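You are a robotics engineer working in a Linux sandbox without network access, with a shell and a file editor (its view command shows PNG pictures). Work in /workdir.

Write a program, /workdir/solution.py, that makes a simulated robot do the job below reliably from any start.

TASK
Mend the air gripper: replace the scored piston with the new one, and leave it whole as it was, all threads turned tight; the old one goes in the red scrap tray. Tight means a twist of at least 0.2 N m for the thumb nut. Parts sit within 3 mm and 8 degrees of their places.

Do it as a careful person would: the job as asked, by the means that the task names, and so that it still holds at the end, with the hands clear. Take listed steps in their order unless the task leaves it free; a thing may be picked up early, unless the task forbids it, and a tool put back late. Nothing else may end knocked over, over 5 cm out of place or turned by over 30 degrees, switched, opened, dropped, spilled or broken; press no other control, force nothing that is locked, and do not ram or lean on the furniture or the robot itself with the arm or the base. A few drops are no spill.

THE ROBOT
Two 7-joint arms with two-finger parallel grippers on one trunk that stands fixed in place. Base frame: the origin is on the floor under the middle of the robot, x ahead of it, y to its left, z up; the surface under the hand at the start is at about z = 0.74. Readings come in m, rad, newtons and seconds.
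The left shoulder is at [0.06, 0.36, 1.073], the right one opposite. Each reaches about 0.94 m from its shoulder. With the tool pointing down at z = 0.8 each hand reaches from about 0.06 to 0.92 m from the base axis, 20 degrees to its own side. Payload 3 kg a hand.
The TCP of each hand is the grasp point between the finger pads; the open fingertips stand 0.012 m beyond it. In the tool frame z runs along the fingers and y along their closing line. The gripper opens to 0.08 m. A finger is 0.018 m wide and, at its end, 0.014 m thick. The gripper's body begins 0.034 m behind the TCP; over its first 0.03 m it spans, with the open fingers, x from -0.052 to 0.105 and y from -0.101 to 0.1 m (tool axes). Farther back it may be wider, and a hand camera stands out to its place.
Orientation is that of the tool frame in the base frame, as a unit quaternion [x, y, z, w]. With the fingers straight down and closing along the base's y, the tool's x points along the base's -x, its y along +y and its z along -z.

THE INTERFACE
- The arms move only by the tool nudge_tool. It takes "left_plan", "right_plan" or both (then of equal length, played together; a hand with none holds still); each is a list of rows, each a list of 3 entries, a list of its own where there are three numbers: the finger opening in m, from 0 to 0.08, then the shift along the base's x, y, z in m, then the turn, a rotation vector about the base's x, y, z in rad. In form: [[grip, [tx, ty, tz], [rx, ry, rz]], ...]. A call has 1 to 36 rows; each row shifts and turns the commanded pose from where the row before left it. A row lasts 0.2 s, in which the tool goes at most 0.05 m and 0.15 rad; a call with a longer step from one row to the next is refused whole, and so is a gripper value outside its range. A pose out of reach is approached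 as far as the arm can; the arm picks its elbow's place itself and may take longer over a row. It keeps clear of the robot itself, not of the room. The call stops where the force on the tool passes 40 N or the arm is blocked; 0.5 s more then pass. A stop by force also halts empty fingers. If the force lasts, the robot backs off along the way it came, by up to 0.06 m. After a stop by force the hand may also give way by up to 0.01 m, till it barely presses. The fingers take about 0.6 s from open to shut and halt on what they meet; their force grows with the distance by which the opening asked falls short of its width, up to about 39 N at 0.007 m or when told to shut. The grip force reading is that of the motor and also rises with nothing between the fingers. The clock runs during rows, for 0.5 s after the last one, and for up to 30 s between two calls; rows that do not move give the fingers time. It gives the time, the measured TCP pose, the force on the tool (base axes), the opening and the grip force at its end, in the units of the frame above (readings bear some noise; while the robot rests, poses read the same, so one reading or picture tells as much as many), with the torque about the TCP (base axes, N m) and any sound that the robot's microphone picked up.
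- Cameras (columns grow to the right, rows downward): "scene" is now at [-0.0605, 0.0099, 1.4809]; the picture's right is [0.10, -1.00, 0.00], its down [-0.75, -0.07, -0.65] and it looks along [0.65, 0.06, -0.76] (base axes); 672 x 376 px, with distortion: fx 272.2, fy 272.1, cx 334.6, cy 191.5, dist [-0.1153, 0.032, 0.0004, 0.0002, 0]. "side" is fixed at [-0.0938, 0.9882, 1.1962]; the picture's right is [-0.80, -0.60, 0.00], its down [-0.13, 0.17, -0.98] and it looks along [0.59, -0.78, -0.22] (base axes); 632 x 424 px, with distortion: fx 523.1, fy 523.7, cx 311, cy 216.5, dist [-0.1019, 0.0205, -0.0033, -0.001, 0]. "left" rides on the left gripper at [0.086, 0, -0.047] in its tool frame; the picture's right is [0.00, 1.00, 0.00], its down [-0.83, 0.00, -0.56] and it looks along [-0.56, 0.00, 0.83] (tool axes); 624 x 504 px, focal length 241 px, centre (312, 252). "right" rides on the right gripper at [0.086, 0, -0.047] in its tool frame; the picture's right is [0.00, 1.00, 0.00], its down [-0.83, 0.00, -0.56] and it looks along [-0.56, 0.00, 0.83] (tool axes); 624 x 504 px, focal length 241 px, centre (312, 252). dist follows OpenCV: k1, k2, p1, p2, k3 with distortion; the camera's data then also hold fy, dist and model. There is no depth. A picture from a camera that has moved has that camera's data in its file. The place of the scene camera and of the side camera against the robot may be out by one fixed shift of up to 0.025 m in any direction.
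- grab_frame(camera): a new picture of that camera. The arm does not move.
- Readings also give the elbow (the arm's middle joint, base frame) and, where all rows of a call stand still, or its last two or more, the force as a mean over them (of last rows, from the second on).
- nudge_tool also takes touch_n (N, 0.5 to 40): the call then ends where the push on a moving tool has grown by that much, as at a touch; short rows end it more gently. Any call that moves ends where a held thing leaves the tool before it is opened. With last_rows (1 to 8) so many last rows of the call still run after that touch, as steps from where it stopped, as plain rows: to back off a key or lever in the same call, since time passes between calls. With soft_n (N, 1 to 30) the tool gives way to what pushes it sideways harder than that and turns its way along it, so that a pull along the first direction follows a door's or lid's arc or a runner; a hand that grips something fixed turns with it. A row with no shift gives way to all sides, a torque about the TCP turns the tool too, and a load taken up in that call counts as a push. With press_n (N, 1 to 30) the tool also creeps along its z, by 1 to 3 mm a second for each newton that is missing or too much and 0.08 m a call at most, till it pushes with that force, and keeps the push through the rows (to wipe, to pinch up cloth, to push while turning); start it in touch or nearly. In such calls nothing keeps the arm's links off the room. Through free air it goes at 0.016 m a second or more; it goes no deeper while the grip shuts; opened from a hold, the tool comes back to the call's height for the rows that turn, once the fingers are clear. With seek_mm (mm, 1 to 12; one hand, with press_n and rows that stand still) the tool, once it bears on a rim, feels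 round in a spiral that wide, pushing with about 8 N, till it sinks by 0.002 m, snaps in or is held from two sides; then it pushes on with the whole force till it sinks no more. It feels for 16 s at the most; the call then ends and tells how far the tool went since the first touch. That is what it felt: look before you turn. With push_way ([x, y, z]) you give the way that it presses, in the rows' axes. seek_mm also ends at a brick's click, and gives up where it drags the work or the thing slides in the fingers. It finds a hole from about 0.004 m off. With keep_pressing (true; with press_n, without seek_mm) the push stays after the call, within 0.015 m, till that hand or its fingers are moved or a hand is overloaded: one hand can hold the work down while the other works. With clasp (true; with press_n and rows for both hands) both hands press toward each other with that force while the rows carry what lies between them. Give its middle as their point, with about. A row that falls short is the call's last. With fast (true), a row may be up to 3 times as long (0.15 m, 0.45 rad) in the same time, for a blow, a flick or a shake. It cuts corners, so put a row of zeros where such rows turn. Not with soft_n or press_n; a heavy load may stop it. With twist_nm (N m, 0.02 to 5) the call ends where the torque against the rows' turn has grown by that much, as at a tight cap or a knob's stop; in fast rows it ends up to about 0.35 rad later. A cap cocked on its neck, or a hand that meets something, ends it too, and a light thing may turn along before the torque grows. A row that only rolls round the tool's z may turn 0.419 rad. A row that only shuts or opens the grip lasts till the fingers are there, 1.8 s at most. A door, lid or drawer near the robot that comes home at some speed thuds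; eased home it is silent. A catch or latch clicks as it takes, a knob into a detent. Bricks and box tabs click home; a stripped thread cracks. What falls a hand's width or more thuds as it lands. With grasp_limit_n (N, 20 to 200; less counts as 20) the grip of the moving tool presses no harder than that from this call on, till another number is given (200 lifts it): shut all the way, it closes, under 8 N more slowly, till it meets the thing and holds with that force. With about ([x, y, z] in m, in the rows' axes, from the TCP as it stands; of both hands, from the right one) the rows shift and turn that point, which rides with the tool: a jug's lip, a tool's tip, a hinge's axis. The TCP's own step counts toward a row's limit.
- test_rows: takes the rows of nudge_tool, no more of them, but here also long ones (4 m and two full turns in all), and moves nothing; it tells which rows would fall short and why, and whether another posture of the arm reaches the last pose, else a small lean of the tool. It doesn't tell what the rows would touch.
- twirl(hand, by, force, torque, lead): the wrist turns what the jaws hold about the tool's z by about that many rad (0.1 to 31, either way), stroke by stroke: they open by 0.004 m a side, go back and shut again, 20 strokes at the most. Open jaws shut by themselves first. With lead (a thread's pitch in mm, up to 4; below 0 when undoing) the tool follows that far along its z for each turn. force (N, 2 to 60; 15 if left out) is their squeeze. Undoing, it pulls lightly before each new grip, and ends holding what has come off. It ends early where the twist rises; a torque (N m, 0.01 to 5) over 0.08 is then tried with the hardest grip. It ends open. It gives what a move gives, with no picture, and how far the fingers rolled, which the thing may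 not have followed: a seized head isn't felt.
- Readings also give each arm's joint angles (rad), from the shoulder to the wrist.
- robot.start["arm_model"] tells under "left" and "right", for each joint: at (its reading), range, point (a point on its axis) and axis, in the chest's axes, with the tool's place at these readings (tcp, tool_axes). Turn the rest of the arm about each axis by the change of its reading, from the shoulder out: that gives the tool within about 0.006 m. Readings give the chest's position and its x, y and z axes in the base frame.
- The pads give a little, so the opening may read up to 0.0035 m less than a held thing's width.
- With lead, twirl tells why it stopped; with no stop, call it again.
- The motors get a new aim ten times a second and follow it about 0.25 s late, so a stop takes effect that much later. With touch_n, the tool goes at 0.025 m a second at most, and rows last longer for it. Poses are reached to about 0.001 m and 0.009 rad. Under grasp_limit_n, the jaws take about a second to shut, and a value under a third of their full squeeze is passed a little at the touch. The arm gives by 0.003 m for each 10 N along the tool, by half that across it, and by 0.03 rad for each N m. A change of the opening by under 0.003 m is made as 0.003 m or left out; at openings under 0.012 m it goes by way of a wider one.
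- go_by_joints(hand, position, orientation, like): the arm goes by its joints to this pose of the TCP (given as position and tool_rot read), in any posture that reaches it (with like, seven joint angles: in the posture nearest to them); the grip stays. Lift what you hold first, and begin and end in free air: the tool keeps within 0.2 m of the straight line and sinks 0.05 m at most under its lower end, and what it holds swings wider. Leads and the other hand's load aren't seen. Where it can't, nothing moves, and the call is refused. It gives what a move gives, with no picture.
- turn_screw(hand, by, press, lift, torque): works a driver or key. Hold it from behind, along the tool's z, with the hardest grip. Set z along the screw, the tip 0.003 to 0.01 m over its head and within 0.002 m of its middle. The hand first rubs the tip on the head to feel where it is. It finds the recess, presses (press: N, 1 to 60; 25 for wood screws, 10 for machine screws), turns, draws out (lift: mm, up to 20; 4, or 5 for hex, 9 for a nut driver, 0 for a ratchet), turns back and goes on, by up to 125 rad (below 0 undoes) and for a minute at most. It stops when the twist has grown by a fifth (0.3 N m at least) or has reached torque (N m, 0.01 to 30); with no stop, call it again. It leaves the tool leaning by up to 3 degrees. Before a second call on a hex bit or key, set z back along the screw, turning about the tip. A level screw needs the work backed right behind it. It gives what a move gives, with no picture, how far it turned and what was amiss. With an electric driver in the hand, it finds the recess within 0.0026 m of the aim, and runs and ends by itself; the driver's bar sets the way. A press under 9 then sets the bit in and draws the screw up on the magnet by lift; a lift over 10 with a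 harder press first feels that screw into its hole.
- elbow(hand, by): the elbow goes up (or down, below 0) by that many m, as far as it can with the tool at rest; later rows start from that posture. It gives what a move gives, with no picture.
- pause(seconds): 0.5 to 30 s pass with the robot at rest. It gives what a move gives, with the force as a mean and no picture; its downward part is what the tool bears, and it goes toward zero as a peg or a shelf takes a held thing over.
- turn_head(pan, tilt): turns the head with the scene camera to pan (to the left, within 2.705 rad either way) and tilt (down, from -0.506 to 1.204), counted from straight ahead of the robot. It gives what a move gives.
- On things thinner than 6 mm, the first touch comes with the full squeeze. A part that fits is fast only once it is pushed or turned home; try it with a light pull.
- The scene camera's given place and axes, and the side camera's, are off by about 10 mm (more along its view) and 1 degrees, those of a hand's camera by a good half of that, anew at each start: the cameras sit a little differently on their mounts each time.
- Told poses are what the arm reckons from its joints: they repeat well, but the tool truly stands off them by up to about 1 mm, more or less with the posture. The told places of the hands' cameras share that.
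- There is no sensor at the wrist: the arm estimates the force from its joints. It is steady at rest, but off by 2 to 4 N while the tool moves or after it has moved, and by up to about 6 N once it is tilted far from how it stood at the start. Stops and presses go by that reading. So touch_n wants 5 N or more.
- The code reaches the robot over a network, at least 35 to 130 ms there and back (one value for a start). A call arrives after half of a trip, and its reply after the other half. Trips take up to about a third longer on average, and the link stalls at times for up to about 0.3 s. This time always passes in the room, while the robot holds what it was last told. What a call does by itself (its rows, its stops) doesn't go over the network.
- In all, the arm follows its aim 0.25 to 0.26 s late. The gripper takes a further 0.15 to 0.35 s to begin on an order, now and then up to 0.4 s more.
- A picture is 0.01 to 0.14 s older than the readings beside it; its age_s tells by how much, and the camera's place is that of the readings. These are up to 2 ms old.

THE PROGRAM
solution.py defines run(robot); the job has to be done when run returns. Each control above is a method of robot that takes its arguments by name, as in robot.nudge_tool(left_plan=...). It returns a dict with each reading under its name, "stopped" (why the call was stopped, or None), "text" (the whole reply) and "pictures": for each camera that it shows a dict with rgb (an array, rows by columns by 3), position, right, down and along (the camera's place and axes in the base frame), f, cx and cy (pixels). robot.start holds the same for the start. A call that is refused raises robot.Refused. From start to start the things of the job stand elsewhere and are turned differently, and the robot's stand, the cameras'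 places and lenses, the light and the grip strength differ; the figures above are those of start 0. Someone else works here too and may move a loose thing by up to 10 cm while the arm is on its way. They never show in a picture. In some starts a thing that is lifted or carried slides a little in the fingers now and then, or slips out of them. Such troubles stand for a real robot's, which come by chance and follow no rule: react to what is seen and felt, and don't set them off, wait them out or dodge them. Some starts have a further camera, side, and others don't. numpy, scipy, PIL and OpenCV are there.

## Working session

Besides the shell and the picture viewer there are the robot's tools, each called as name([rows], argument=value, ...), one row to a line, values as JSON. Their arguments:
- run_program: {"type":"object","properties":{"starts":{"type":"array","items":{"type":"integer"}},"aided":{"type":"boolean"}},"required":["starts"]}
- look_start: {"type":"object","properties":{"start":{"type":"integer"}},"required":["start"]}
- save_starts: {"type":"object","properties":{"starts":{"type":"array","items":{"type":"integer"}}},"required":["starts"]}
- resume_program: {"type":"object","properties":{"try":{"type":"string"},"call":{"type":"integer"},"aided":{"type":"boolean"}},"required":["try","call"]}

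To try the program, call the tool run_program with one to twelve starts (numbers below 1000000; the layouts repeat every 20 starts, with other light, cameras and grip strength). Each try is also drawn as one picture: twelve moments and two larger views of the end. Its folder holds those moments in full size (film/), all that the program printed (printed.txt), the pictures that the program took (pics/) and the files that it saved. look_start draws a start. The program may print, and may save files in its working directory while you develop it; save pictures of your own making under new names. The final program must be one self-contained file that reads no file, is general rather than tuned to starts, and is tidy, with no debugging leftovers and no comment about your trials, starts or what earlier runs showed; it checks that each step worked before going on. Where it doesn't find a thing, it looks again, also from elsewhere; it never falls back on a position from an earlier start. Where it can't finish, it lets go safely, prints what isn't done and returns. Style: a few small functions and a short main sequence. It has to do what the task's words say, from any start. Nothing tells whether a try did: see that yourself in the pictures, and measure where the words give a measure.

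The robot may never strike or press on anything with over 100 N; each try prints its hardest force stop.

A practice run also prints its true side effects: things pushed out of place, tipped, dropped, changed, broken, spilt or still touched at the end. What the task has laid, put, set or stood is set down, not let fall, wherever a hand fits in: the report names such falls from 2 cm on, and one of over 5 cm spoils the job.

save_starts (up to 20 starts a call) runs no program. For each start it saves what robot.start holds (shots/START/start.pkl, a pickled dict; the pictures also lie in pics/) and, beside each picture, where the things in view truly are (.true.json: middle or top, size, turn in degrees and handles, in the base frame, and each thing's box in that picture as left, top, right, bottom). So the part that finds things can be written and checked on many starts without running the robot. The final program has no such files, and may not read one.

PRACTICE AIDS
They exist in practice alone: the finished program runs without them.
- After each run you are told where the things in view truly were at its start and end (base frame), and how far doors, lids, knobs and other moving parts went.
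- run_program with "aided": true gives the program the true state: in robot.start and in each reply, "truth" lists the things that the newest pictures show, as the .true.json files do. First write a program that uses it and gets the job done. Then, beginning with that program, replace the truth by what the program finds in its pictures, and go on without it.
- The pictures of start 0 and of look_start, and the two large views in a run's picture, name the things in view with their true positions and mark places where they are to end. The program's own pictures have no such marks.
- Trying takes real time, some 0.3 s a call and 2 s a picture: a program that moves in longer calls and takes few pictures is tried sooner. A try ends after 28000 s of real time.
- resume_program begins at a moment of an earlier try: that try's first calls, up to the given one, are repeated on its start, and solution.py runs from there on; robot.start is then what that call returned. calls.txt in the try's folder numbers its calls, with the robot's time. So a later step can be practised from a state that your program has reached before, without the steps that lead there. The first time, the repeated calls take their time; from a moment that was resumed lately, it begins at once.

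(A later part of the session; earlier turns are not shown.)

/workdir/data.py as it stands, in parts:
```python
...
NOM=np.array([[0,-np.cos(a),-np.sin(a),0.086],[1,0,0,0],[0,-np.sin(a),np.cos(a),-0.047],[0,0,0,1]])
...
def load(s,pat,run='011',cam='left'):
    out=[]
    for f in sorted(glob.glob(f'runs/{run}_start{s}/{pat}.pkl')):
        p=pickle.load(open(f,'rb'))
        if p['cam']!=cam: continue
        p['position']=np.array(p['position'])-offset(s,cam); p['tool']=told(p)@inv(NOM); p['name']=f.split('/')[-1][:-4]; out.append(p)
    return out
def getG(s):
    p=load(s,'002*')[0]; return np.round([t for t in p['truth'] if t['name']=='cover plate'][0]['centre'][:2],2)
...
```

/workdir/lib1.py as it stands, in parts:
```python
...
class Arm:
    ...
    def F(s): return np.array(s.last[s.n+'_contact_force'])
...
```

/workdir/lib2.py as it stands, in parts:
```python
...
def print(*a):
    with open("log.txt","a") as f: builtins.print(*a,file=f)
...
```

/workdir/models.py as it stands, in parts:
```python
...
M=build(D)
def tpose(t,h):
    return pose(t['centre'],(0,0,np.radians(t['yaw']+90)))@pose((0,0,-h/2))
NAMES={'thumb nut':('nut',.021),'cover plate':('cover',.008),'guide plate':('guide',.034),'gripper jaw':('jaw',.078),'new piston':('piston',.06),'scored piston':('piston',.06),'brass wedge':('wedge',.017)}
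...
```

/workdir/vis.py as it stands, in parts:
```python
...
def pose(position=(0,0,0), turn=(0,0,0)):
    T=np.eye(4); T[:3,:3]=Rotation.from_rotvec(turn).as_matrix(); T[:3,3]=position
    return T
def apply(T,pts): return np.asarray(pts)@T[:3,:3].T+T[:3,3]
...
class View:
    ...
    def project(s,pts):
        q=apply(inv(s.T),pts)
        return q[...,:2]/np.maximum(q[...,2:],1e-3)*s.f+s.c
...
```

```bash
cd /workdir && cat > col.py <<'E'
from data import *
mo=pickle.load(open('mounts2.pkl','rb'))
def sil(v,sh,T):
    m=np.zeros(v.rgb.shape[:2],np.uint8)
    for c in sh.corners:
        w=apply(T,c)
        if apply(inv(v.T),w)[:,2].min()<0.02: continue
        cv2.fillConvexPoly(m,cv2.convexHull(np.round(v.project(w)).astype(np.int32)),1)
    return m
import collections
print('start  table(rgb) table(a,b) | class: a,b,l percentiles 10/50/90')
for s in S:
    G=getG(s); acc=collections.defaultdict(list); tabs=[]
    for p in load(s,'*left_*')+load(s,'*look_*')+load(s,'001*'):
        v=View(p,mo[s]); L=np.log(cv2.GaussianBlur(p['rgb'].astype(np.float32),(0,0),1.2)+8); F=np.dstack([L[...,0]-L[...,1],L[...,2]-L[...,1],L[...,1]])
        g=(F[...,0]+F[...,1]<-0.12)&(F[...,0]<-0.04); 
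        if g.mean()<0.1: print('few green',s,p['name'],g.mean()); continue
        t=np.median(F[g],0); tabs.append(t); acc['table'].append((F[g]-t)[::50])
        for x in p['truth']:
            if x['name'] in NAMES and x['tilt']<3 and x['centre'][2]<0.78:
                n,h=NAMES[x['name']]; T=tpose(x,h)@pose(turn=(0,0,np.pi*(n=='jaw'))); m=cv2.erode(sil(v,M[n],T),np.ones((5,5)))>0; m[320:]=False
                if m.sum()>30: acc[n].append((F[m]-t)[::max(1,m.sum()//200)])
    tabs=np.array(tabs); print(s,'tab',np.median(tabs,0),tabs.std(0)[:2],end=' ')
    for n in('table','nut','guide','cover','piston','jaw'):
        a=np.vstack(acc[n]); q=np.percentile(a,[10,50,90] if n!='table' else [2,50,98],axis=0)
        print(n[:3],'a%.2f/%.2f/%.2f b%.2f'%(*q[:,0],q[1,1]),end='|')
    print()
E
python3 col.py
```

```text
start  table(rgb) table(a,b) | class: a,b,l percentiles 10/50/90
0 tab [-0.18 -0.15  4.46] [0.01 0.  ] tab a-0.03/0.00/0.11 b-0.00|nut a0.18/0.38/0.44 b-0.58|gui a0.69/0.74/0.82 b-0.49|cov a0.12/0.22/0.23 b0.12|pis a0.10/0.23/0.25 b0.11|jaw a0.03/0.16/0.29 b-0.04|
2 tab [-0.2  -0.1   4.52] [0. 0.] tab a-0.03/-0.00/0.10 b0.00|nut a0.16/0.42/0.45 b-0.61|gui a0.65/0.73/0.83 b-0.48|cov a0.17/0.22/0.23 b0.12|pis a-0.20/0.20/0.23 b0.10|jaw a0.00/0.14/0.29 b-0.03|
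3 tab [-0.19 -0.13  4.39] [0.01 0.  ] tab a-0.04/0.00/0.11 b0.00|nut a0.10/0.32/0.46 b-0.62|gui a0.64/0.75/0.86 b-0.47|cov a0.18/0.22/0.24 b0.12|pis a0.01/0.21/0.24 b0.12|jaw a0.02/0.15/0.29 b-0.03|
5 tab [-0.15 -0.15  4.41] [0.01 0.  ] tab a-0.03/-0.00/0.07 b-0.00|nut a0.18/0.39/0.45 b-0.56|gui a0.66/0.76/0.84 b-0.46|cov a0.14/0.22/0.24 b0.12|pis a0.17/0.23/0.24 b0.12|jaw a0.02/0.13/0.28 b-0.02|
6 tab [-0.22 -0.12  4.55] [0.01 0.01] tab a-0.03/0.00/0.15 b0.00|nut a0.18/0.40/0.45 b-0.62|gui a0.69/0.82/0.85 b-0.47|cov a0.07/0.21/0.24 b0.11|pis a-0.07/0.21/0.24 b0.11|jaw a0.00/0.09/0.28 b-0.04|
8 tab [-0.17 -0.13  4.54] [0. 0.] tab a-0.03/0.00/0.10 b0.00|nut a0.21/0.40/0.45 b-0.60|gui a0.67/0.78/0.86 b-0.49|cov a0.14/0.22/0.24 b0.13|pis a-0.02/0.22/0.24 b0.12|jaw a0.03/0.13/0.29 b-0.02|
10 tab [-0.17 -0.18  4.54] [0. 0.] tab a-0.03/-0.00/0.09 b-0.00|nut a0.19/0.36/0.44 b-0.57|gui a0.66/0.76/0.85 b-0.45|cov a0.15/0.23/0.23 b0.12|pis a0.01/0.22/0.24 b0.11|jaw a0.01/0.12/0.27 b-0.04|
13 tab [-0.13 -0.2   4.52] [0.01 0.01] tab a-0.04/-0.00/0.06 b-0.00|nut a0.20/0.32/0.45 b-0.60|gui a0.67/0.83/0.86 b-0.51|cov a0.12/0.20/0.22 b0.13|pis a-0.10/0.21/0.24 b0.12|jaw a-0.01/0.09/0.27 b-0.05|
14 tab [-0.24 -0.11  4.55] [0.01 0.  ] tab a-0.03/-0.00/0.15 b0.00|nut a0.18/0.32/0.45 b-0.58|gui a0.65/0.74/0.85 b-0.48|cov a0.13/0.23/0.23 b0.12|pis a0.03/0.22/0.25 b0.11|jaw a0.02/0.15/0.29 b-0.04|
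15 tab [-0.24 -0.07  4.43] [0.01 0.01] tab a-0.04/0.00/0.12 b-0.00|nut a0.11/0.25/0.44 b-0.60|gui a0.68/0.79/0.86 b-0.44|cov a0.16/0.22/0.23 b0.11|pis a0.02/0.21/0.24 b0.11|jaw a0.02/0.18/0.28 b-0.03|
17 tab [-0.23 -0.11  4.27] [0.01 0.01] tab a-0.03/0.00/0.15 b0.00|nut a0.19/0.40/0.46 b-0.63|gui a0.56/0.81/0.87 b-0.41|cov a0.15/0.22/0.25 b0.11|pis a-0.16/0.20/0.24 b0.11|jaw a0.01/0.12/0.29 b-0.01|
19 tab [-0.2  -0.15  4.39] [0.01 0.  ] tab a-0.03/-0.00/0.15 b-0.00|nut a0.16/0.39/0.45 b-0.61|gui a0.66/0.79/0.86 b-0.53|cov a0.15/0.22/0.23 b0.12|pis a0.03/0.22/0.24 b0.11|jaw a0.05/0.18/0.27 b-0.03|
```

```bash
cd /workdir && cat > lab.py <<'E'
from data import *
COL={'table':(0,0,-0.1),'steel':(0.21,0.11,0.2),'black':(0.13,0.03,-1.0),'brass':(0.33,-0.55,0),'orange':(0.75,-0.45,0),'red':(0.95,0.1,-0.7),'tan':(0.42,-0.12,0)}
SH={'table':(0,160,0),'steel':(230,230,230),'black':(0,0,0),'brass':(0,220,255),'orange':(0,110,255),'red':(0,0,180),'tan':(200,120,200)}
def feats(rgb):
    L=np.log(cv2.GaussianBlur(rgb.astype(np.float32),(0,0),1.0)+8); F=np.dstack([L[...,0]-L[...,1],L[...,2]-L[...,1],L[...,1]])
    return F-np.median(F[(F[...,0]+F[...,1]<-0.17)&(F[...,0]<-0.05)],0)
def label(rgb):
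    F=feats(rgb); W=np.float32((1,1,0.25))
    return np.argmin([(((F-np.float32(c))*W)**2).sum(2) for c in COL.values()],0)
if __name__=='__main__':
    P=[load(17,'001*')[0],load(6,'*look_old',cam='right')[0],load(10,'*look_new')[0],load(13,'*grip_jaw-')[0],load(17,'*look_cover')[1],load(3,'*grip_guide')[0]]
    ims=[]
    for p in P:
        l=np.array(list(SH.values()),np.uint8)[label(p['rgb'])]
        ims.append(np.hstack([(255*(p['rgb'][:,:,::-1]/255.)**0.75).astype(np.uint8)[::-1,::-1],l[::-1,::-1]]))
    im=np.vstack([np.hstack(ims[i:i+2]) for i in (0,2,4)]); cv2.imwrite('v/a.png',cv2.resize(im,None,fx=0.75,fy=0.75,interpolation=cv2.INTER_AREA))
E
python3 lab.py
```

```text
(no output)
```

View /workdir/v/a.png

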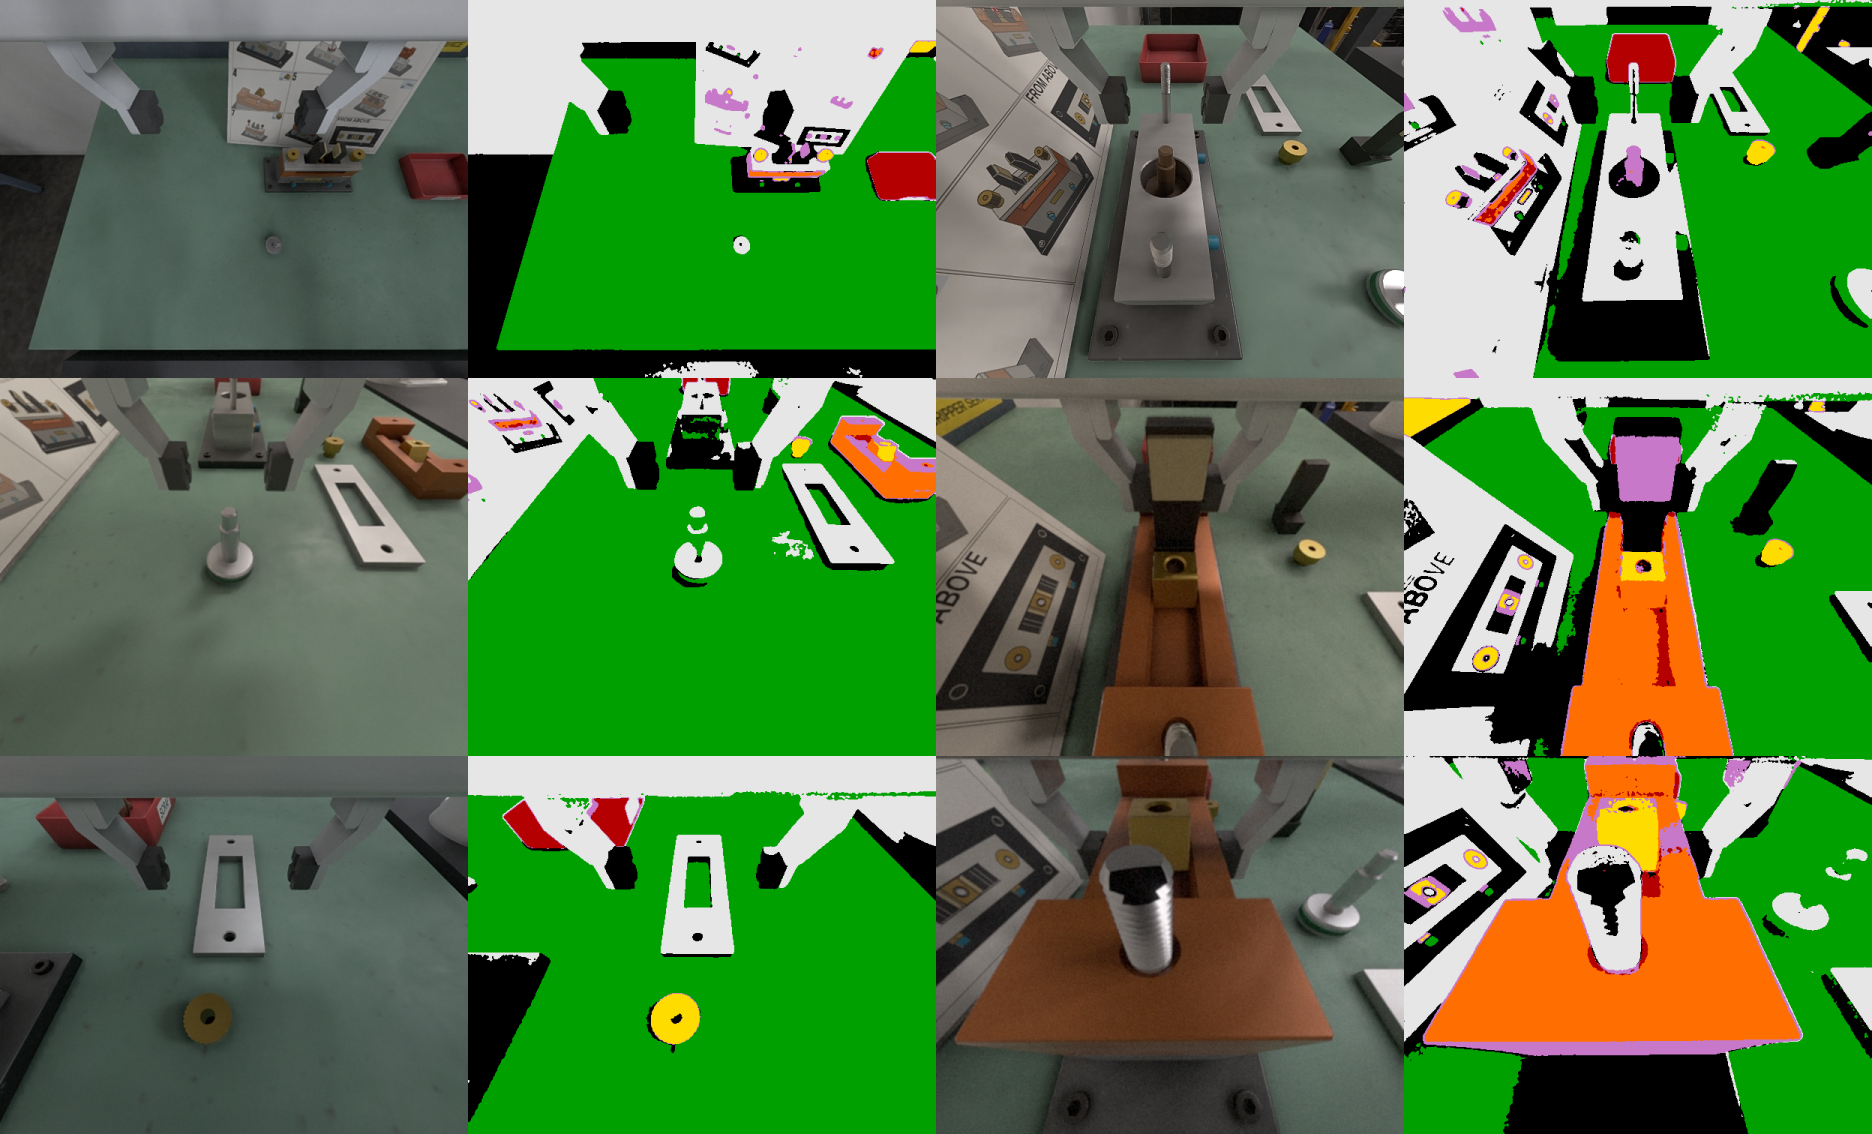

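```bash
mkdir -p /workdir/src && cd /workdir && cat > src/a_head.py <<'E'
"""Mend the air gripper: take it apart, change the piston and build it up again.

Every part has a model of a few convex pieces. The models are fitted to the hand cameras' pictures to find the
parts, in the fingers too, and make the height map by which grasps, routes and places to put things are chosen.
"""
import itertools

import cv2
import numpy as np
from scipy.spatial import ConvexHull
from scipy.spatial.transform import Rotation

TABLE = 0.74
MM, DEG = 0.001, np.pi / 180
RANDOM = np.random.default_rng(0)
inv = np.linalg.inv


class Trouble(Exception):
    """A step has not gone as it should."""


E
cat > src/b_geom.py <<'E'
# ---------------------------------------------------------------- models

def pose(place=(0, 0, 0), turn=(0, 0, 0)):
    matrix = np.eye(4)
    matrix[:3, :3], matrix[:3, 3] = Rotation.from_rotvec(turn).as_matrix(), place
    return matrix


def apply(matrix, points):
    return np.asarray(points) @ matrix[:3, :3].T + matrix[:3, 3]


def turn_of(matrix):
    return Rotation.from_matrix(matrix[:3, :3]).as_rotvec()


def prism(xs, outline):
    return [(x, y, z) for x in xs for y, z in outline]


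def box(*spans):
    return list(itertools.product(*spans))


def rod(radius, zs, y=0, sides=12):
    angles = np.arange(sides) * 2 * np.pi / sides
    return [(radius * np.cos(a), y + radius * np.sin(a), z) for a in angles for z in zs]


def twice(*pieces):
    return [np.multiply(piece, (sign, sign, 1)) for piece in pieces for sign in (1, -1)]


class Shape:
    """Convex pieces, given by their corners in mm, with points along their edges and throughout their bulk."""

    def __init__(self, colours, *pieces):
        self.colours = colours.split()
        self.pieces = [np.array(piece) * MM for piece in pieces]
        hulls = [ConvexHull(piece) for piece in self.pieces]
        planes = [np.unique(hull.equations.round(6), axis=0) for hull in hulls]
        self.planes, self.firsts = np.vstack(planes), np.cumsum([0] + [len(p) for p in planes[:-1]])
        edges = np.array([sample for hull in hulls for sample in self.edge_samples(hull)])
        at, _, one, other = edges.transpose(1, 0, 2)
        joints = [self.contains(at + 0.1 * MM * (a * one + b * other)) for a, b in ((1, -1), (-1, 1), (1, 1))]
        self.edges = edges[~np.any(joints, axis=0)].transpose(1, 0, 2)
        low, high = at.min(0), at.max(0)
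        grid = np.array(box(*(np.arange(a + MM, b, 6 * MM) for a, b in zip(low, high))))
        self.bulk = np.vstack([grid[self.contains(grid)], self.edges[0, ::2], *self.pieces])
        self.middle, self.size = (low + high) / 2, high - low

    @staticmethod
    def edge_samples(hull):
        """Point, direction and the two faces' normals, every 2 mm along the edges."""
        for face, k in box(range(len(hull.simplices)), range(3)):
            one, other = hull.equations[[face, hull.neighbors[face, k]], :3]
            if hull.neighbors[face, k] > face and one @ other < 0.999:
                a, b = hull.points[np.delete(hull.simplices[face], k)]
                count = int(np.linalg.norm(b - a) / (2 * MM)) + 1
                yield from ((a + (b - a) * (i + 0.5) / count, (b - a) / count, one, other) for i in range(count))

    def heights(self, points):
        return points @ self.planes[:, :3].T + self.planes[:, 3]

    def contains(self, points):
        return (np.maximum.reduceat(self.heights(points), self.firsts, axis=1) < 0).any(1)

    def hides(self, eye, points):
        a, b = self.heights(eye) + 0.2 * MM, self.heights(points) + 0.2 * MM
        cut = np.clip(a / (a - b + 1e-12), 0, 1)
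        enter = np.maximum.reduceat(np.where(a > 0, np.where(b > 0, 1, cut), 0), self.firsts, axis=1)
        leave = np.minimum.reduceat(np.where(b > 0, cut, 1), self.firsts, axis=1)
        return (enter < leave).any(1)


E
cat > src/c_shapes.py <<'E'
BODY = Shape("steel black", box((-50, 50), (-116, 116), (0, 10)), box((-27, 27), (-85, 85), (10, 56)),
             *twice(rod(4, (56, 110), y=70)))
GUIDE = Shape("orange", box((-27, 27), (-85, 85), (0, 12)),
              *twice(box((13.4, 27), (-55, 55), (12, 20)), box((-27, 27), (55, 85), (12, 34))))
COVER = Shape("steel", *twice(box((13.4, 27), (-40.3, 40.3), (0, 8)), box((-27, 27), (40.3, 85), (0, 8))))
NUT = Shape("brass", rod(8.5, (0, 7)), rod(12.5, (7, 21), sides=20), rod(3.4, (-0.15, 21.15)))
WEDGE = Shape("brass", prism((-12, 12), [(-18.5, 0), (18.5, 0), (9, 17), (-9, 17)]))
JAW = Shape("black tan", prism((-12, 12), [(-10.5, 0), (19.5, 0), (19.5, 19), (-19.5, 19)]),
            prism((-12, 12), [(-13.5, 19), (1.5, 19), (1.5, 63), (-4, 78), (-13.5, 78)]),
            box((-11, 11), (-16.5, -13.5), (54, 77.5)))
PISTON = rod(19.5, (0, 12.5), sides=20), rod(6.8, (12.5, 47)), rod(4.5, (47, 60))
TRAY = Shape("red", prism((-57, 57), [(-72, 0), (72, 0), (72, 4), (-72, 4)]),
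             *twice(box((57, 60), (-75, 75), (0, 35)), box((-57, 57), (72, 75), (0, 35))))
PAD = Shape("black", box((-9, 9), (-2, 7), (-5.5, 10.3)))
FINGER = Shape("steel", box((-9, 9), (7, 11.5), (-5.5, 10.5)),
               prism((-10, 10), [(6.5, -5.5), (13, -5.5), (28, -21), (17, -21)]), box((-10, 10), (8, 28), (-37, -21)))
PALM = Shape("steel", box((-20, 20), (-101, 101), (-100, -36)))
E
cat > src/d_see.py <<'E'


# ---------------------------------------------------------------- seeing

# The logarithms of red over green, of blue over green and of green, each less that of the table.
COLOURS = {"table": (0, 0, -0.1), "steel": (0.21, 0.11, 0.2), "black": (0.13, 0.03, -1), "brass": (0.33, -0.55, 0),
           "orange": (0.75, -0.45, 0), "red": (0.95, 0.1, -0.7), "tan": (0.42, -0.12, 0)}


def smooth(image, blur):
    return cv2.GaussianBlur(image.astype(np.float32), (0, 0), blur)


def slopes(image, blur):
    image = smooth(image, blur) * (blur + 0.7)
    return cv2.Sobel(image, -1, 1, 0, scale=0.3), cv2.Sobel(image, -1, 0, 1, scale=0.3)


def sample(image, pixels):
    return cv2.remap(image, pixels.astype(np.float32), None, cv2.INTER_LINEAR)


class View:
    """A picture, the camera's pose, and the things that are known to stand in it, as (shape, pose)."""

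    def __init__(self, picture, camera, things):
        self.rgb, self.camera, self.things = picture["rgb"], camera, things
        self.focal, self.centre = picture["f"], np.array([picture["cx"], picture["cy"]])
        red, green, blue = np.log(smooth(self.rgb, 1) + 8).transpose(2, 0, 1)
        tones = np.dstack([red - green, blue - green, green])
        greenish = (red + blue - 2 * green < -0.17) & (red - green < -0.05)
        tones -= np.median(tones[greenish], axis=0) if greenish.any() else 0
        self.labels = np.argmin([(tones - np.float32(c)) ** 2 @ np.float32((1, 1, 0.06)) for c in COLOURS.values()], 0)
        self.cues = {}

    def mask(self, *colours):
        return np.isin(self.labels, [list(COLOURS).index(colour) for colour in colours]).astype(np.float32)

    def project(self, points):
        points = apply(inv(self.camera), points)
        return points[..., :2] / np.maximum(points[..., 2:], MM) * self.focal + self.centre

    def shows(self, points, things):
        pixels = self.project(points)
        seen = ((pixels > 3) & (pixels < np.subtract(self.labels.shape[::-1], 4))).all(1)
        for shape, place in things:
            seen[seen] = ~shape.hides(apply(inv(place), self.camera[:3, 3]), apply(inv(place), points[seen]))
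        return seen

    def outline(self, shape, place, others):
        """A shape's visible edges: points, outward normals in the picture, and which lie on its silhouette."""
        at, along, one, other = shape.edges @ place[:3, :3].T
        at = at + place[:3, 3]
        fronts = [((at - self.camera[:3, 3]) * normal).sum(1) < 0 for normal in (one, other)]
        rim = fronts[0] != fronts[1]
        pixels = self.project(at)
        across = (self.project(at + along) - pixels)[:, ::-1] * (1, -1)
        length = np.linalg.norm(across, axis=1) + 1e-9
        across *= (np.sign(((self.project(at + MM * (one + other)) - pixels) * across).sum(1)) / length)[:, None]
        keep = (rim | fronts[0] & ((one * other).sum(1) < 0.8)) & (RANDOM.random(len(at)) < length)
        keep[keep] = self.shows(at[keep], self.things + others)
        return at[keep], across[keep], rim[keep]

    def match(self, shape, points, across, rim, blur):
        """How well each edge point lies on an edge of the picture, with the shape's colour on its inner side."""
        if blur not in self.cues:
            u, v = slopes(np.sqrt(self.rgb + 4.0), blur)
            self.cues[blur] = np.dstack([(u * u).sum(2), 2 * (u * v).sum(2), (v * v).sum(2)])
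        if (shape, blur) not in self.cues:
            self.cues[shape, blur] = np.dstack(slopes(self.mask(*shape.colours), blur))
        pixels, (u, v) = self.project(points), across.T
        edge = np.sqrt(np.abs((sample(self.cues[blur], pixels) * np.c_[u * u, u * v, v * v]).sum(2)))
        return edge / (edge + 2.5) - 0.4 * rim * (sample(self.cues[shape, blur], pixels) * across).sum(2)


def fit(views, items, frame, spread, blurs=(3, 3, 1.5, 1.5, 0.7, 0.7, 0.7, 0.7), count=300):
    """Shift and turn the items together, in the frame's axes, till they match the views.

    The spread says how far they may be off. Gives the motion in the base frame and the match, from 0 to 1.
    """
    spread = np.array(spread, float)
    tries = RANDOM.normal(size=(3 * count, 6)) * spread
    tries[0], motion, last = 0, np.eye(4), None
    for blur in blurs:
        if blur != last:
            moved, last = [(shape, motion @ place) for shape, place in items], blur
            outlines = [(view, shape, *view.outline(shape, place, moved)) for view in views for shape, place in moved]
            outlines = [(view, shape, apply(inv(motion @ frame), at), *rest)
                        for view, shape, at, *rest in outlines if len(at)]
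            if sum(len(outline[2]) for outline in outlines) < 15:
                return motion, 0.0
        turns = frame[:3, :3] @ Rotation.from_rotvec(tries[:, 3:]).as_matrix()
        shifts = apply(frame, tries[:, None, :3])
        match = np.hstack([view.match(shape, at @ turns.transpose(0, 2, 1) + shifts, across, rim, blur)
                           for view, shape, at, across, rim in outlines]).mean(1)
        order = np.argsort(0.004 * ((tries / (spread + 1e-12)) ** 2).sum(1) - match)
        best = tries[order[:count // 12]]
        motion = frame @ pose(best[0, :3], best[0, 3:]) @ inv(frame)
        a, b, c = best[RANDOM.integers(len(best), size=(3, count))]
        tries = np.vstack([best, a + 0.6 * (b - c) + RANDOM.normal(size=(count, 6)) * spread * 0.03 * blur])
    return motion, match[order[0]]


E
cat > ft.py <<'E'
import data as dt, pickle, time, numpy as np
exec(''.join(open(f'/workdir/src/{f}.py').read() for f in ('a_head','b_geom','c_shapes','d_see')))
np.set_printoptions(precision=2,suppress=True,linewidth=200)
mo=pickle.load(open('/workdir/mounts2.pkl','rb')); NOM=dt.NOM
def hand(T,gap,PAD=PAD,FINGER=FINGER):
    return [(s,T@pose(turn=(0,0,a))@pose((0,gap/2,0))) for s in (PAD,FINGER) for a in (0,np.pi)]
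def overlay(v,items,s=2,crop=None):
    im=cv2.resize((255*(v.rgb[:,:,::-1]/255.)**0.6).astype(np.uint8),None,fx=s,fy=s,interpolation=cv2.INTER_CUBIC)
    for sh,T in items:
        p,n,rim=v.outline(sh,T,items)
        for q,r in zip(v.project(p),rim): cv2.circle(im,tuple(np.round(((q+0.5)*s-0.5)*16).astype(int)),18,(0,0,255) if r else (255,0,255),-1,cv2.LINE_AA,4)
    im=im[::-1,::-1]
    if crop: im=im[int(crop[1]*s):int(crop[3]*s),int(crop[0]*s):int(crop[2]*s)]
    return im.copy()
def tile(ims,c,f='/workdir/v/a.png'):
    H=max(i.shape[0] for i in ims);W=max(i.shape[1] for i in ims)
    ims=[np.pad(i,((0,H-i.shape[0]),(0,W-i.shape[1]),(0,0))) for i in ims]; ims+=[ims[0]*0]*(-len(ims)%c)
    cv2.imwrite(f,np.vstack([np.hstack(ims[k:k+c]) for k in range(0,len(ims),c)]))
def score(v,items,others=()):
    r=[]
    for sh,T in items:
        o=v.outline(sh,T,list(items)+list(others))
        if len(o[0]): r.append(v.match(sh,o[0][None],o[1],o[2],0.7)[0])
    return np.hstack(r) if r else np.zeros(0)
E
cat > fing2.py <<'E'
from ft import *
F=dict(x=9,y0=-2,y1=7,z0=-5.5,z1=10.3,y2=11.5,lx=10,l0=6.5,l1=13,l2=28,l3=17,lz=-21,s0=8,pz=-36)
def mk(d):
    d=type('D',(),d)
    return (Shape('black',box((-d.x,d.x),(d.y0,d.y1),(d.z0,d.z1))),
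      Shape('steel',box((-d.x,d.x),(d.y1,d.y2),(d.z0,d.z1+.2)),prism((-d.lx,d.lx),[(d.l0,d.z0),(d.l1,d.z0),(d.l2,d.lz),(d.l3,d.lz)]),box((-d.lx,d.lx),(d.s0,d.l2),(-37,d.lz))),
      Shape('steel',box((-20,20),(-101,101),(-100,d.pz))))
V=[]
for s in dt.S:
    for p in dt.load(s,'004*')+dt.load(s,'*left_jaw-')[:1]+dt.load(s,'*left_nut-'):
        V.append((View(p,NOM@mo[s],[]),p['gap']))
def total(d):
    P,Fi,Pa=mk(d)
    return np.hstack([score(v,hand(np.eye(4),g,P,Fi)+[(Pa,np.eye(4))]) for v,g in V]).mean()
for it,st in enumerate((0.8,0.4,0.2)):
    for k in F:
        vals=F[k]+st*np.arange(-2,3); sc=[total({**F,k:x}) for x in vals]; F[k]=round(float(vals[np.argmax(sc)]),2)
    print(F,max(sc),flush=True)
P,Fi,Pa=mk(F)
tile([overlay(v,hand(np.eye(4),g,P,Fi)+[(Pa,np.eye(4))],3,(20,0,600,200)) for v,g in (V[3],V[25],V[8])],1)
E
time python3 fing2.py
```

```text
Shell command timed out.
Tool interaction exceeded 880.0 seconds.
```

View /workdir/v/a.png

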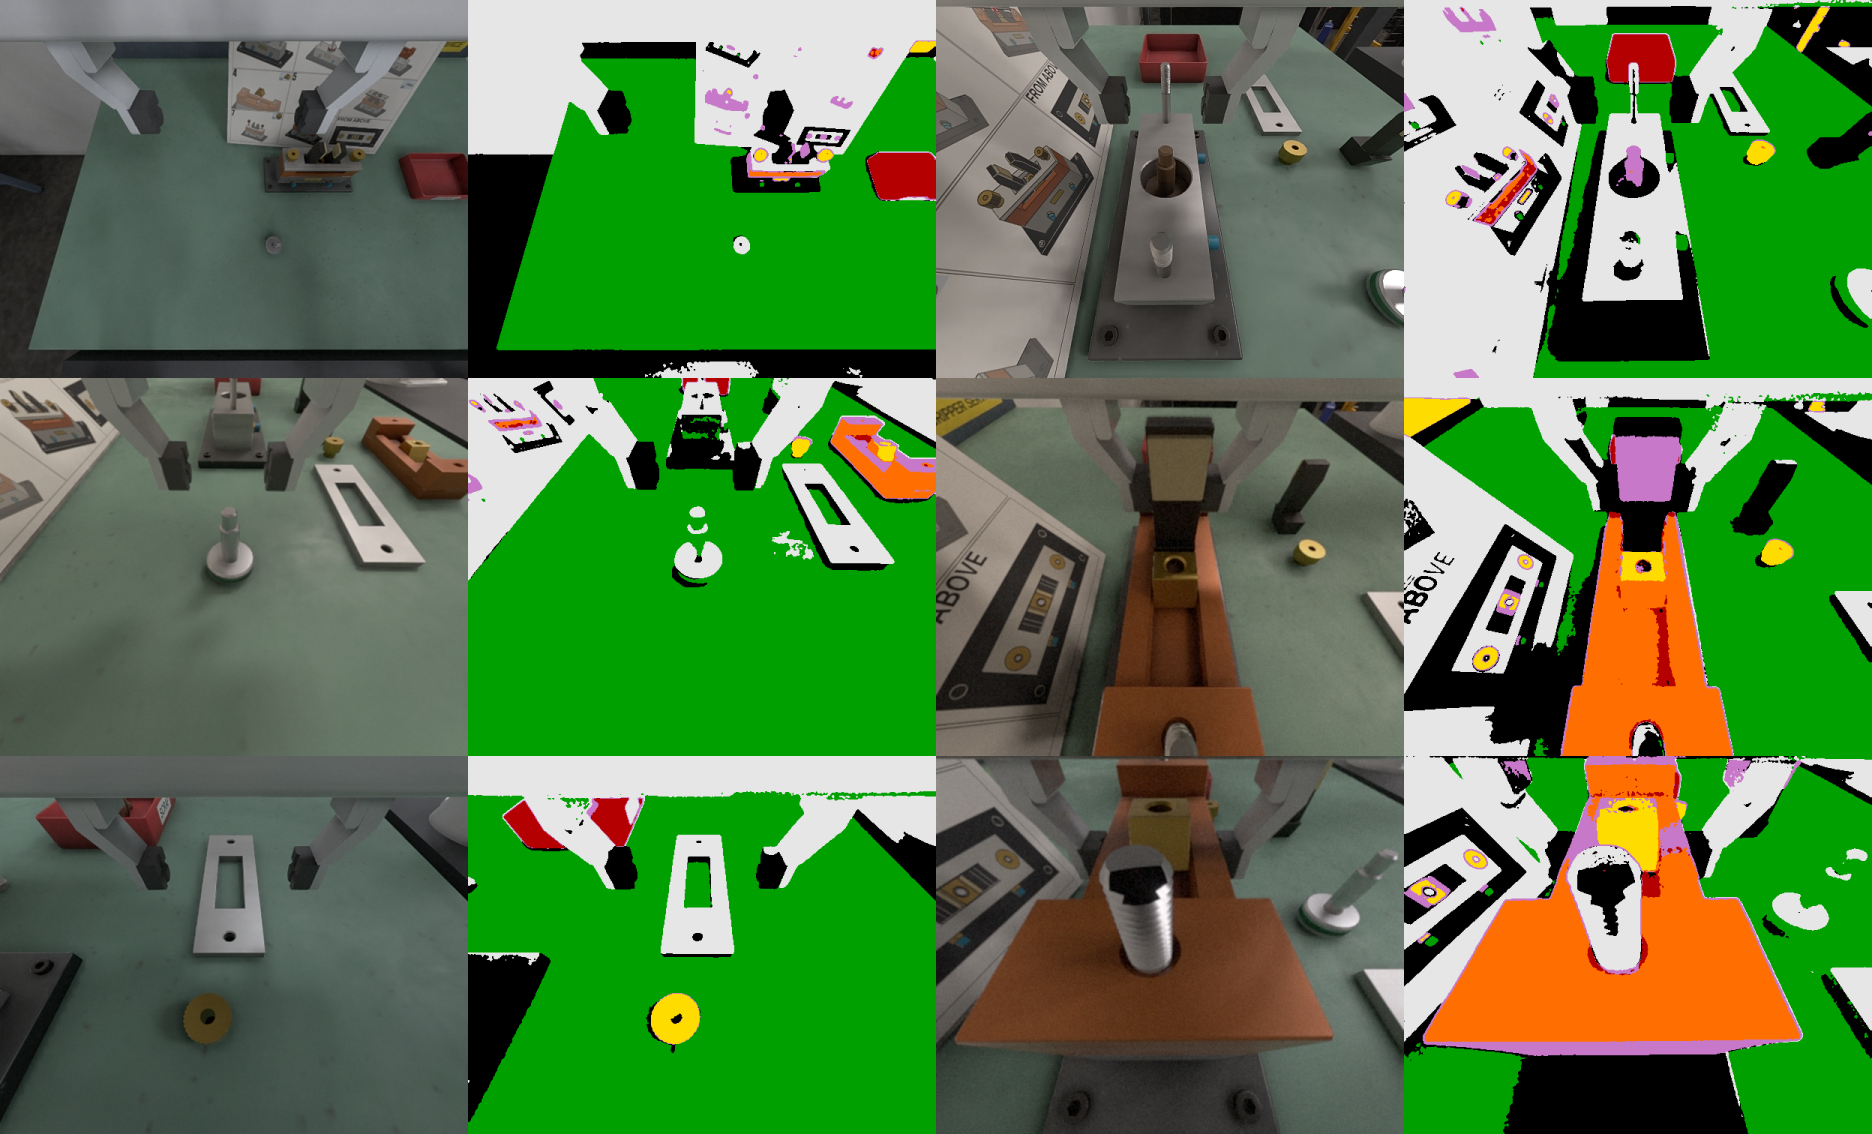

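```bash

```

```text
(no output)
```

```bash
cd /workdir; pkill -f fing2.py; free -m; ls; ls src; wc -l src/*.py; cat src/a_head.py src/b_geom.py src/c_shapes.py
```

```text
               total        used        free      shared  buff/cache   available
Mem:            3984         271        3786          13         100        3713
Swap:              0           0           0
__pycache__
aided1.py
cal0.py
cal1.py
cal2.py
col.py
data.py
dims.json
dims.py
fing.py
fing2.py
ft.py
lab.py
lib0.py
lib1.py
lib2.py
mock.py
models.py
mont.py
mounts.pkl
mounts2.pkl
pics
pv.py
runs
shots
solution.py
src
start0
v
vis.py
a_head.py
b_geom.py
c_shapes.py
d_see.py
   22 src/a_head.py
   75 src/b_geom.py
   17 src/c_shapes.py
  103 src/d_see.py
  217 total
"""Mend the air gripper: take it apart, change the piston and build it up again.

Every part has a model of a few convex pieces. The models are fitted to the hand cameras' pictures to find the
parts, in the fingers too, and make the height map by which grasps, routes and places to put things are chosen.
"""
import itertools

import cv2
import numpy as np
from scipy.spatial import ConvexHull
from scipy.spatial.transform import Rotation

TABLE = 0.74
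MM, DEG = 0.001, np.pi / 180
RANDOM = np.random.default_rng(0)
inv = np.linalg.inv


class Trouble(Exception):
    """A step has not gone as it should."""


# ---------------------------------------------------------------- models

def pose(place=(0, 0, 0), turn=(0, 0, 0)):
    matrix = np.eye(4)
    matrix[:3, :3], matrix[:3, 3] = Rotation.from_rotvec(turn).as_matrix(), place
    return matrix


def apply(matrix, points):
    return np.asarray(points) @ matrix[:3, :3].T + matrix[:3, 3]


def turn_of(matrix):
    return Rotation.from_matrix(matrix[:3, :3]).as_rotvec()


def prism(xs, outline):
    return [(x, y, z) for x in xs for y, z in outline]


def box(*spans):
    return list(itertools.product(*spans))


def rod(radius, zs, y=0, sides=12):
    angles = np.arange(sides) * 2 * np.pi / sides
    return [(radius * np.cos(a), y + radius * np.sin(a), z) for a in angles for z in zs]


def twice(*pieces):
    return [np.multiply(piece, (sign, sign, 1)) for piece in pieces for sign in (1, -1)]


class Shape:
    """Convex pieces, given by their corners in mm, with points along their edges and throughout their bulk."""

    def __init__(self, colours, *pieces):
        self.colours = colours.split()
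        self.pieces = [np.array(piece) * MM for piece in pieces]
        hulls = [ConvexHull(piece) for piece in self.pieces]
        planes = [np.unique(hull.equations.round(6), axis=0) for hull in hulls]
        self.planes, self.firsts = np.vstack(planes), np.cumsum([0] + [len(p) for p in planes[:-1]])
        edges = np.array([sample for hull in hulls for sample in self.edge_samples(hull)])
        at, _, one, other = edges.transpose(1, 0, 2)
        joints = [self.contains(at + 0.1 * MM * (a * one + b * other)) for a, b in ((1, -1), (-1, 1), (1, 1))]
        self.edges = edges[~np.any(joints, axis=0)].transpose(1, 0, 2)
        low, high = at.min(0), at.max(0)
        grid = np.array(box(*(np.arange(a + MM, b, 6 * MM) for a, b in zip(low, high))))
        self.bulk = np.vstack([grid[self.contains(grid)], self.edges[0, ::2], *self.pieces])
        self.middle, self.size = (low + high) / 2, high - low

    @staticmethod
    def edge_samples(hull):
        """Point, direction and the two faces' normals, every 2 mm along the edges."""
        for face, k in box(range(len(hull.simplices)), range(3)):
            one, other = hull.equations[[face, hull.neighbors[face, k]], :3]
            if hull.neighbors[face, k] > face and one @ other < 0.999:
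                a, b = hull.points[np.delete(hull.simplices[face], k)]
                count = int(np.linalg.norm(b - a) / (2 * MM)) + 1
                yield from ((a + (b - a) * (i + 0.5) / count, (b - a) / count, one, other) for i in range(count))

    def heights(self, points):
        return points @ self.planes[:, :3].T + self.planes[:, 3]

    def contains(self, points):
        return (np.maximum.reduceat(self.heights(points), self.firsts, axis=1) < 0).any(1)

    def hides(self, eye, points):
        a, b = self.heights(eye) + 0.2 * MM, self.heights(points) + 0.2 * MM
        cut = np.clip(a / (a - b + 1e-12), 0, 1)
        enter = np.maximum.reduceat(np.where(a > 0, np.where(b > 0, 1, cut), 0), self.firsts, axis=1)
        leave = np.minimum.reduceat(np.where(b > 0, cut, 1), self.firsts, axis=1)
        return (enter < leave).any(1)


BODY = Shape("steel black", box((-50, 50), (-116, 116), (0, 10)), box((-27, 27), (-85, 85), (10, 56)),
             *twice(rod(4, (56, 110), y=70)))
GUIDE = Shape("orange", box((-27, 27), (-85, 85), (0, 12)),
              *twice(box((13.4, 27), (-55, 55), (12, 20)), box((-27, 27), (55, 85), (12, 34))))
COVER = Shape("steel", *twice(box((13.4, 27), (-40.3, 40.3), (0, 8)), box((-27, 27), (40.3, 85), (0, 8))))
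NUT = Shape("brass", rod(8.5, (0, 7)), rod(12.5, (7, 21), sides=20), rod(3.4, (-0.15, 21.15)))
WEDGE = Shape("brass", prism((-12, 12), [(-18.5, 0), (18.5, 0), (9, 17), (-9, 17)]))
JAW = Shape("black tan", prism((-12, 12), [(-10.5, 0), (19.5, 0), (19.5, 19), (-19.5, 19)]),
            prism((-12, 12), [(-13.5, 19), (1.5, 19), (1.5, 63), (-4, 78), (-13.5, 78)]),
            box((-11, 11), (-16.5, -13.5), (54, 77.5)))
PISTON = rod(19.5, (0, 12.5), sides=20), rod(6.8, (12.5, 47)), rod(4.5, (47, 60))
TRAY = Shape("red", prism((-57, 57), [(-72, 0), (72, 0), (72, 4), (-72, 4)]),
             *twice(box((57, 60), (-75, 75), (0, 35)), box((-57, 57), (72, 75), (0, 35))))
PAD = Shape("black", box((-9, 9), (-2, 7), (-5.5, 10.3)))
FINGER = Shape("steel", box((-9, 9), (7, 11.5), (-5.5, 10.5)),
               prism((-10, 10), [(6.5, -5.5), (13, -5.5), (28, -21), (17, -21)]), box((-10, 10), (8, 28), (-37, -21)))
PALM = Shape("steel", box((-20, 20), (-101, 101), (-100, -36)))
```

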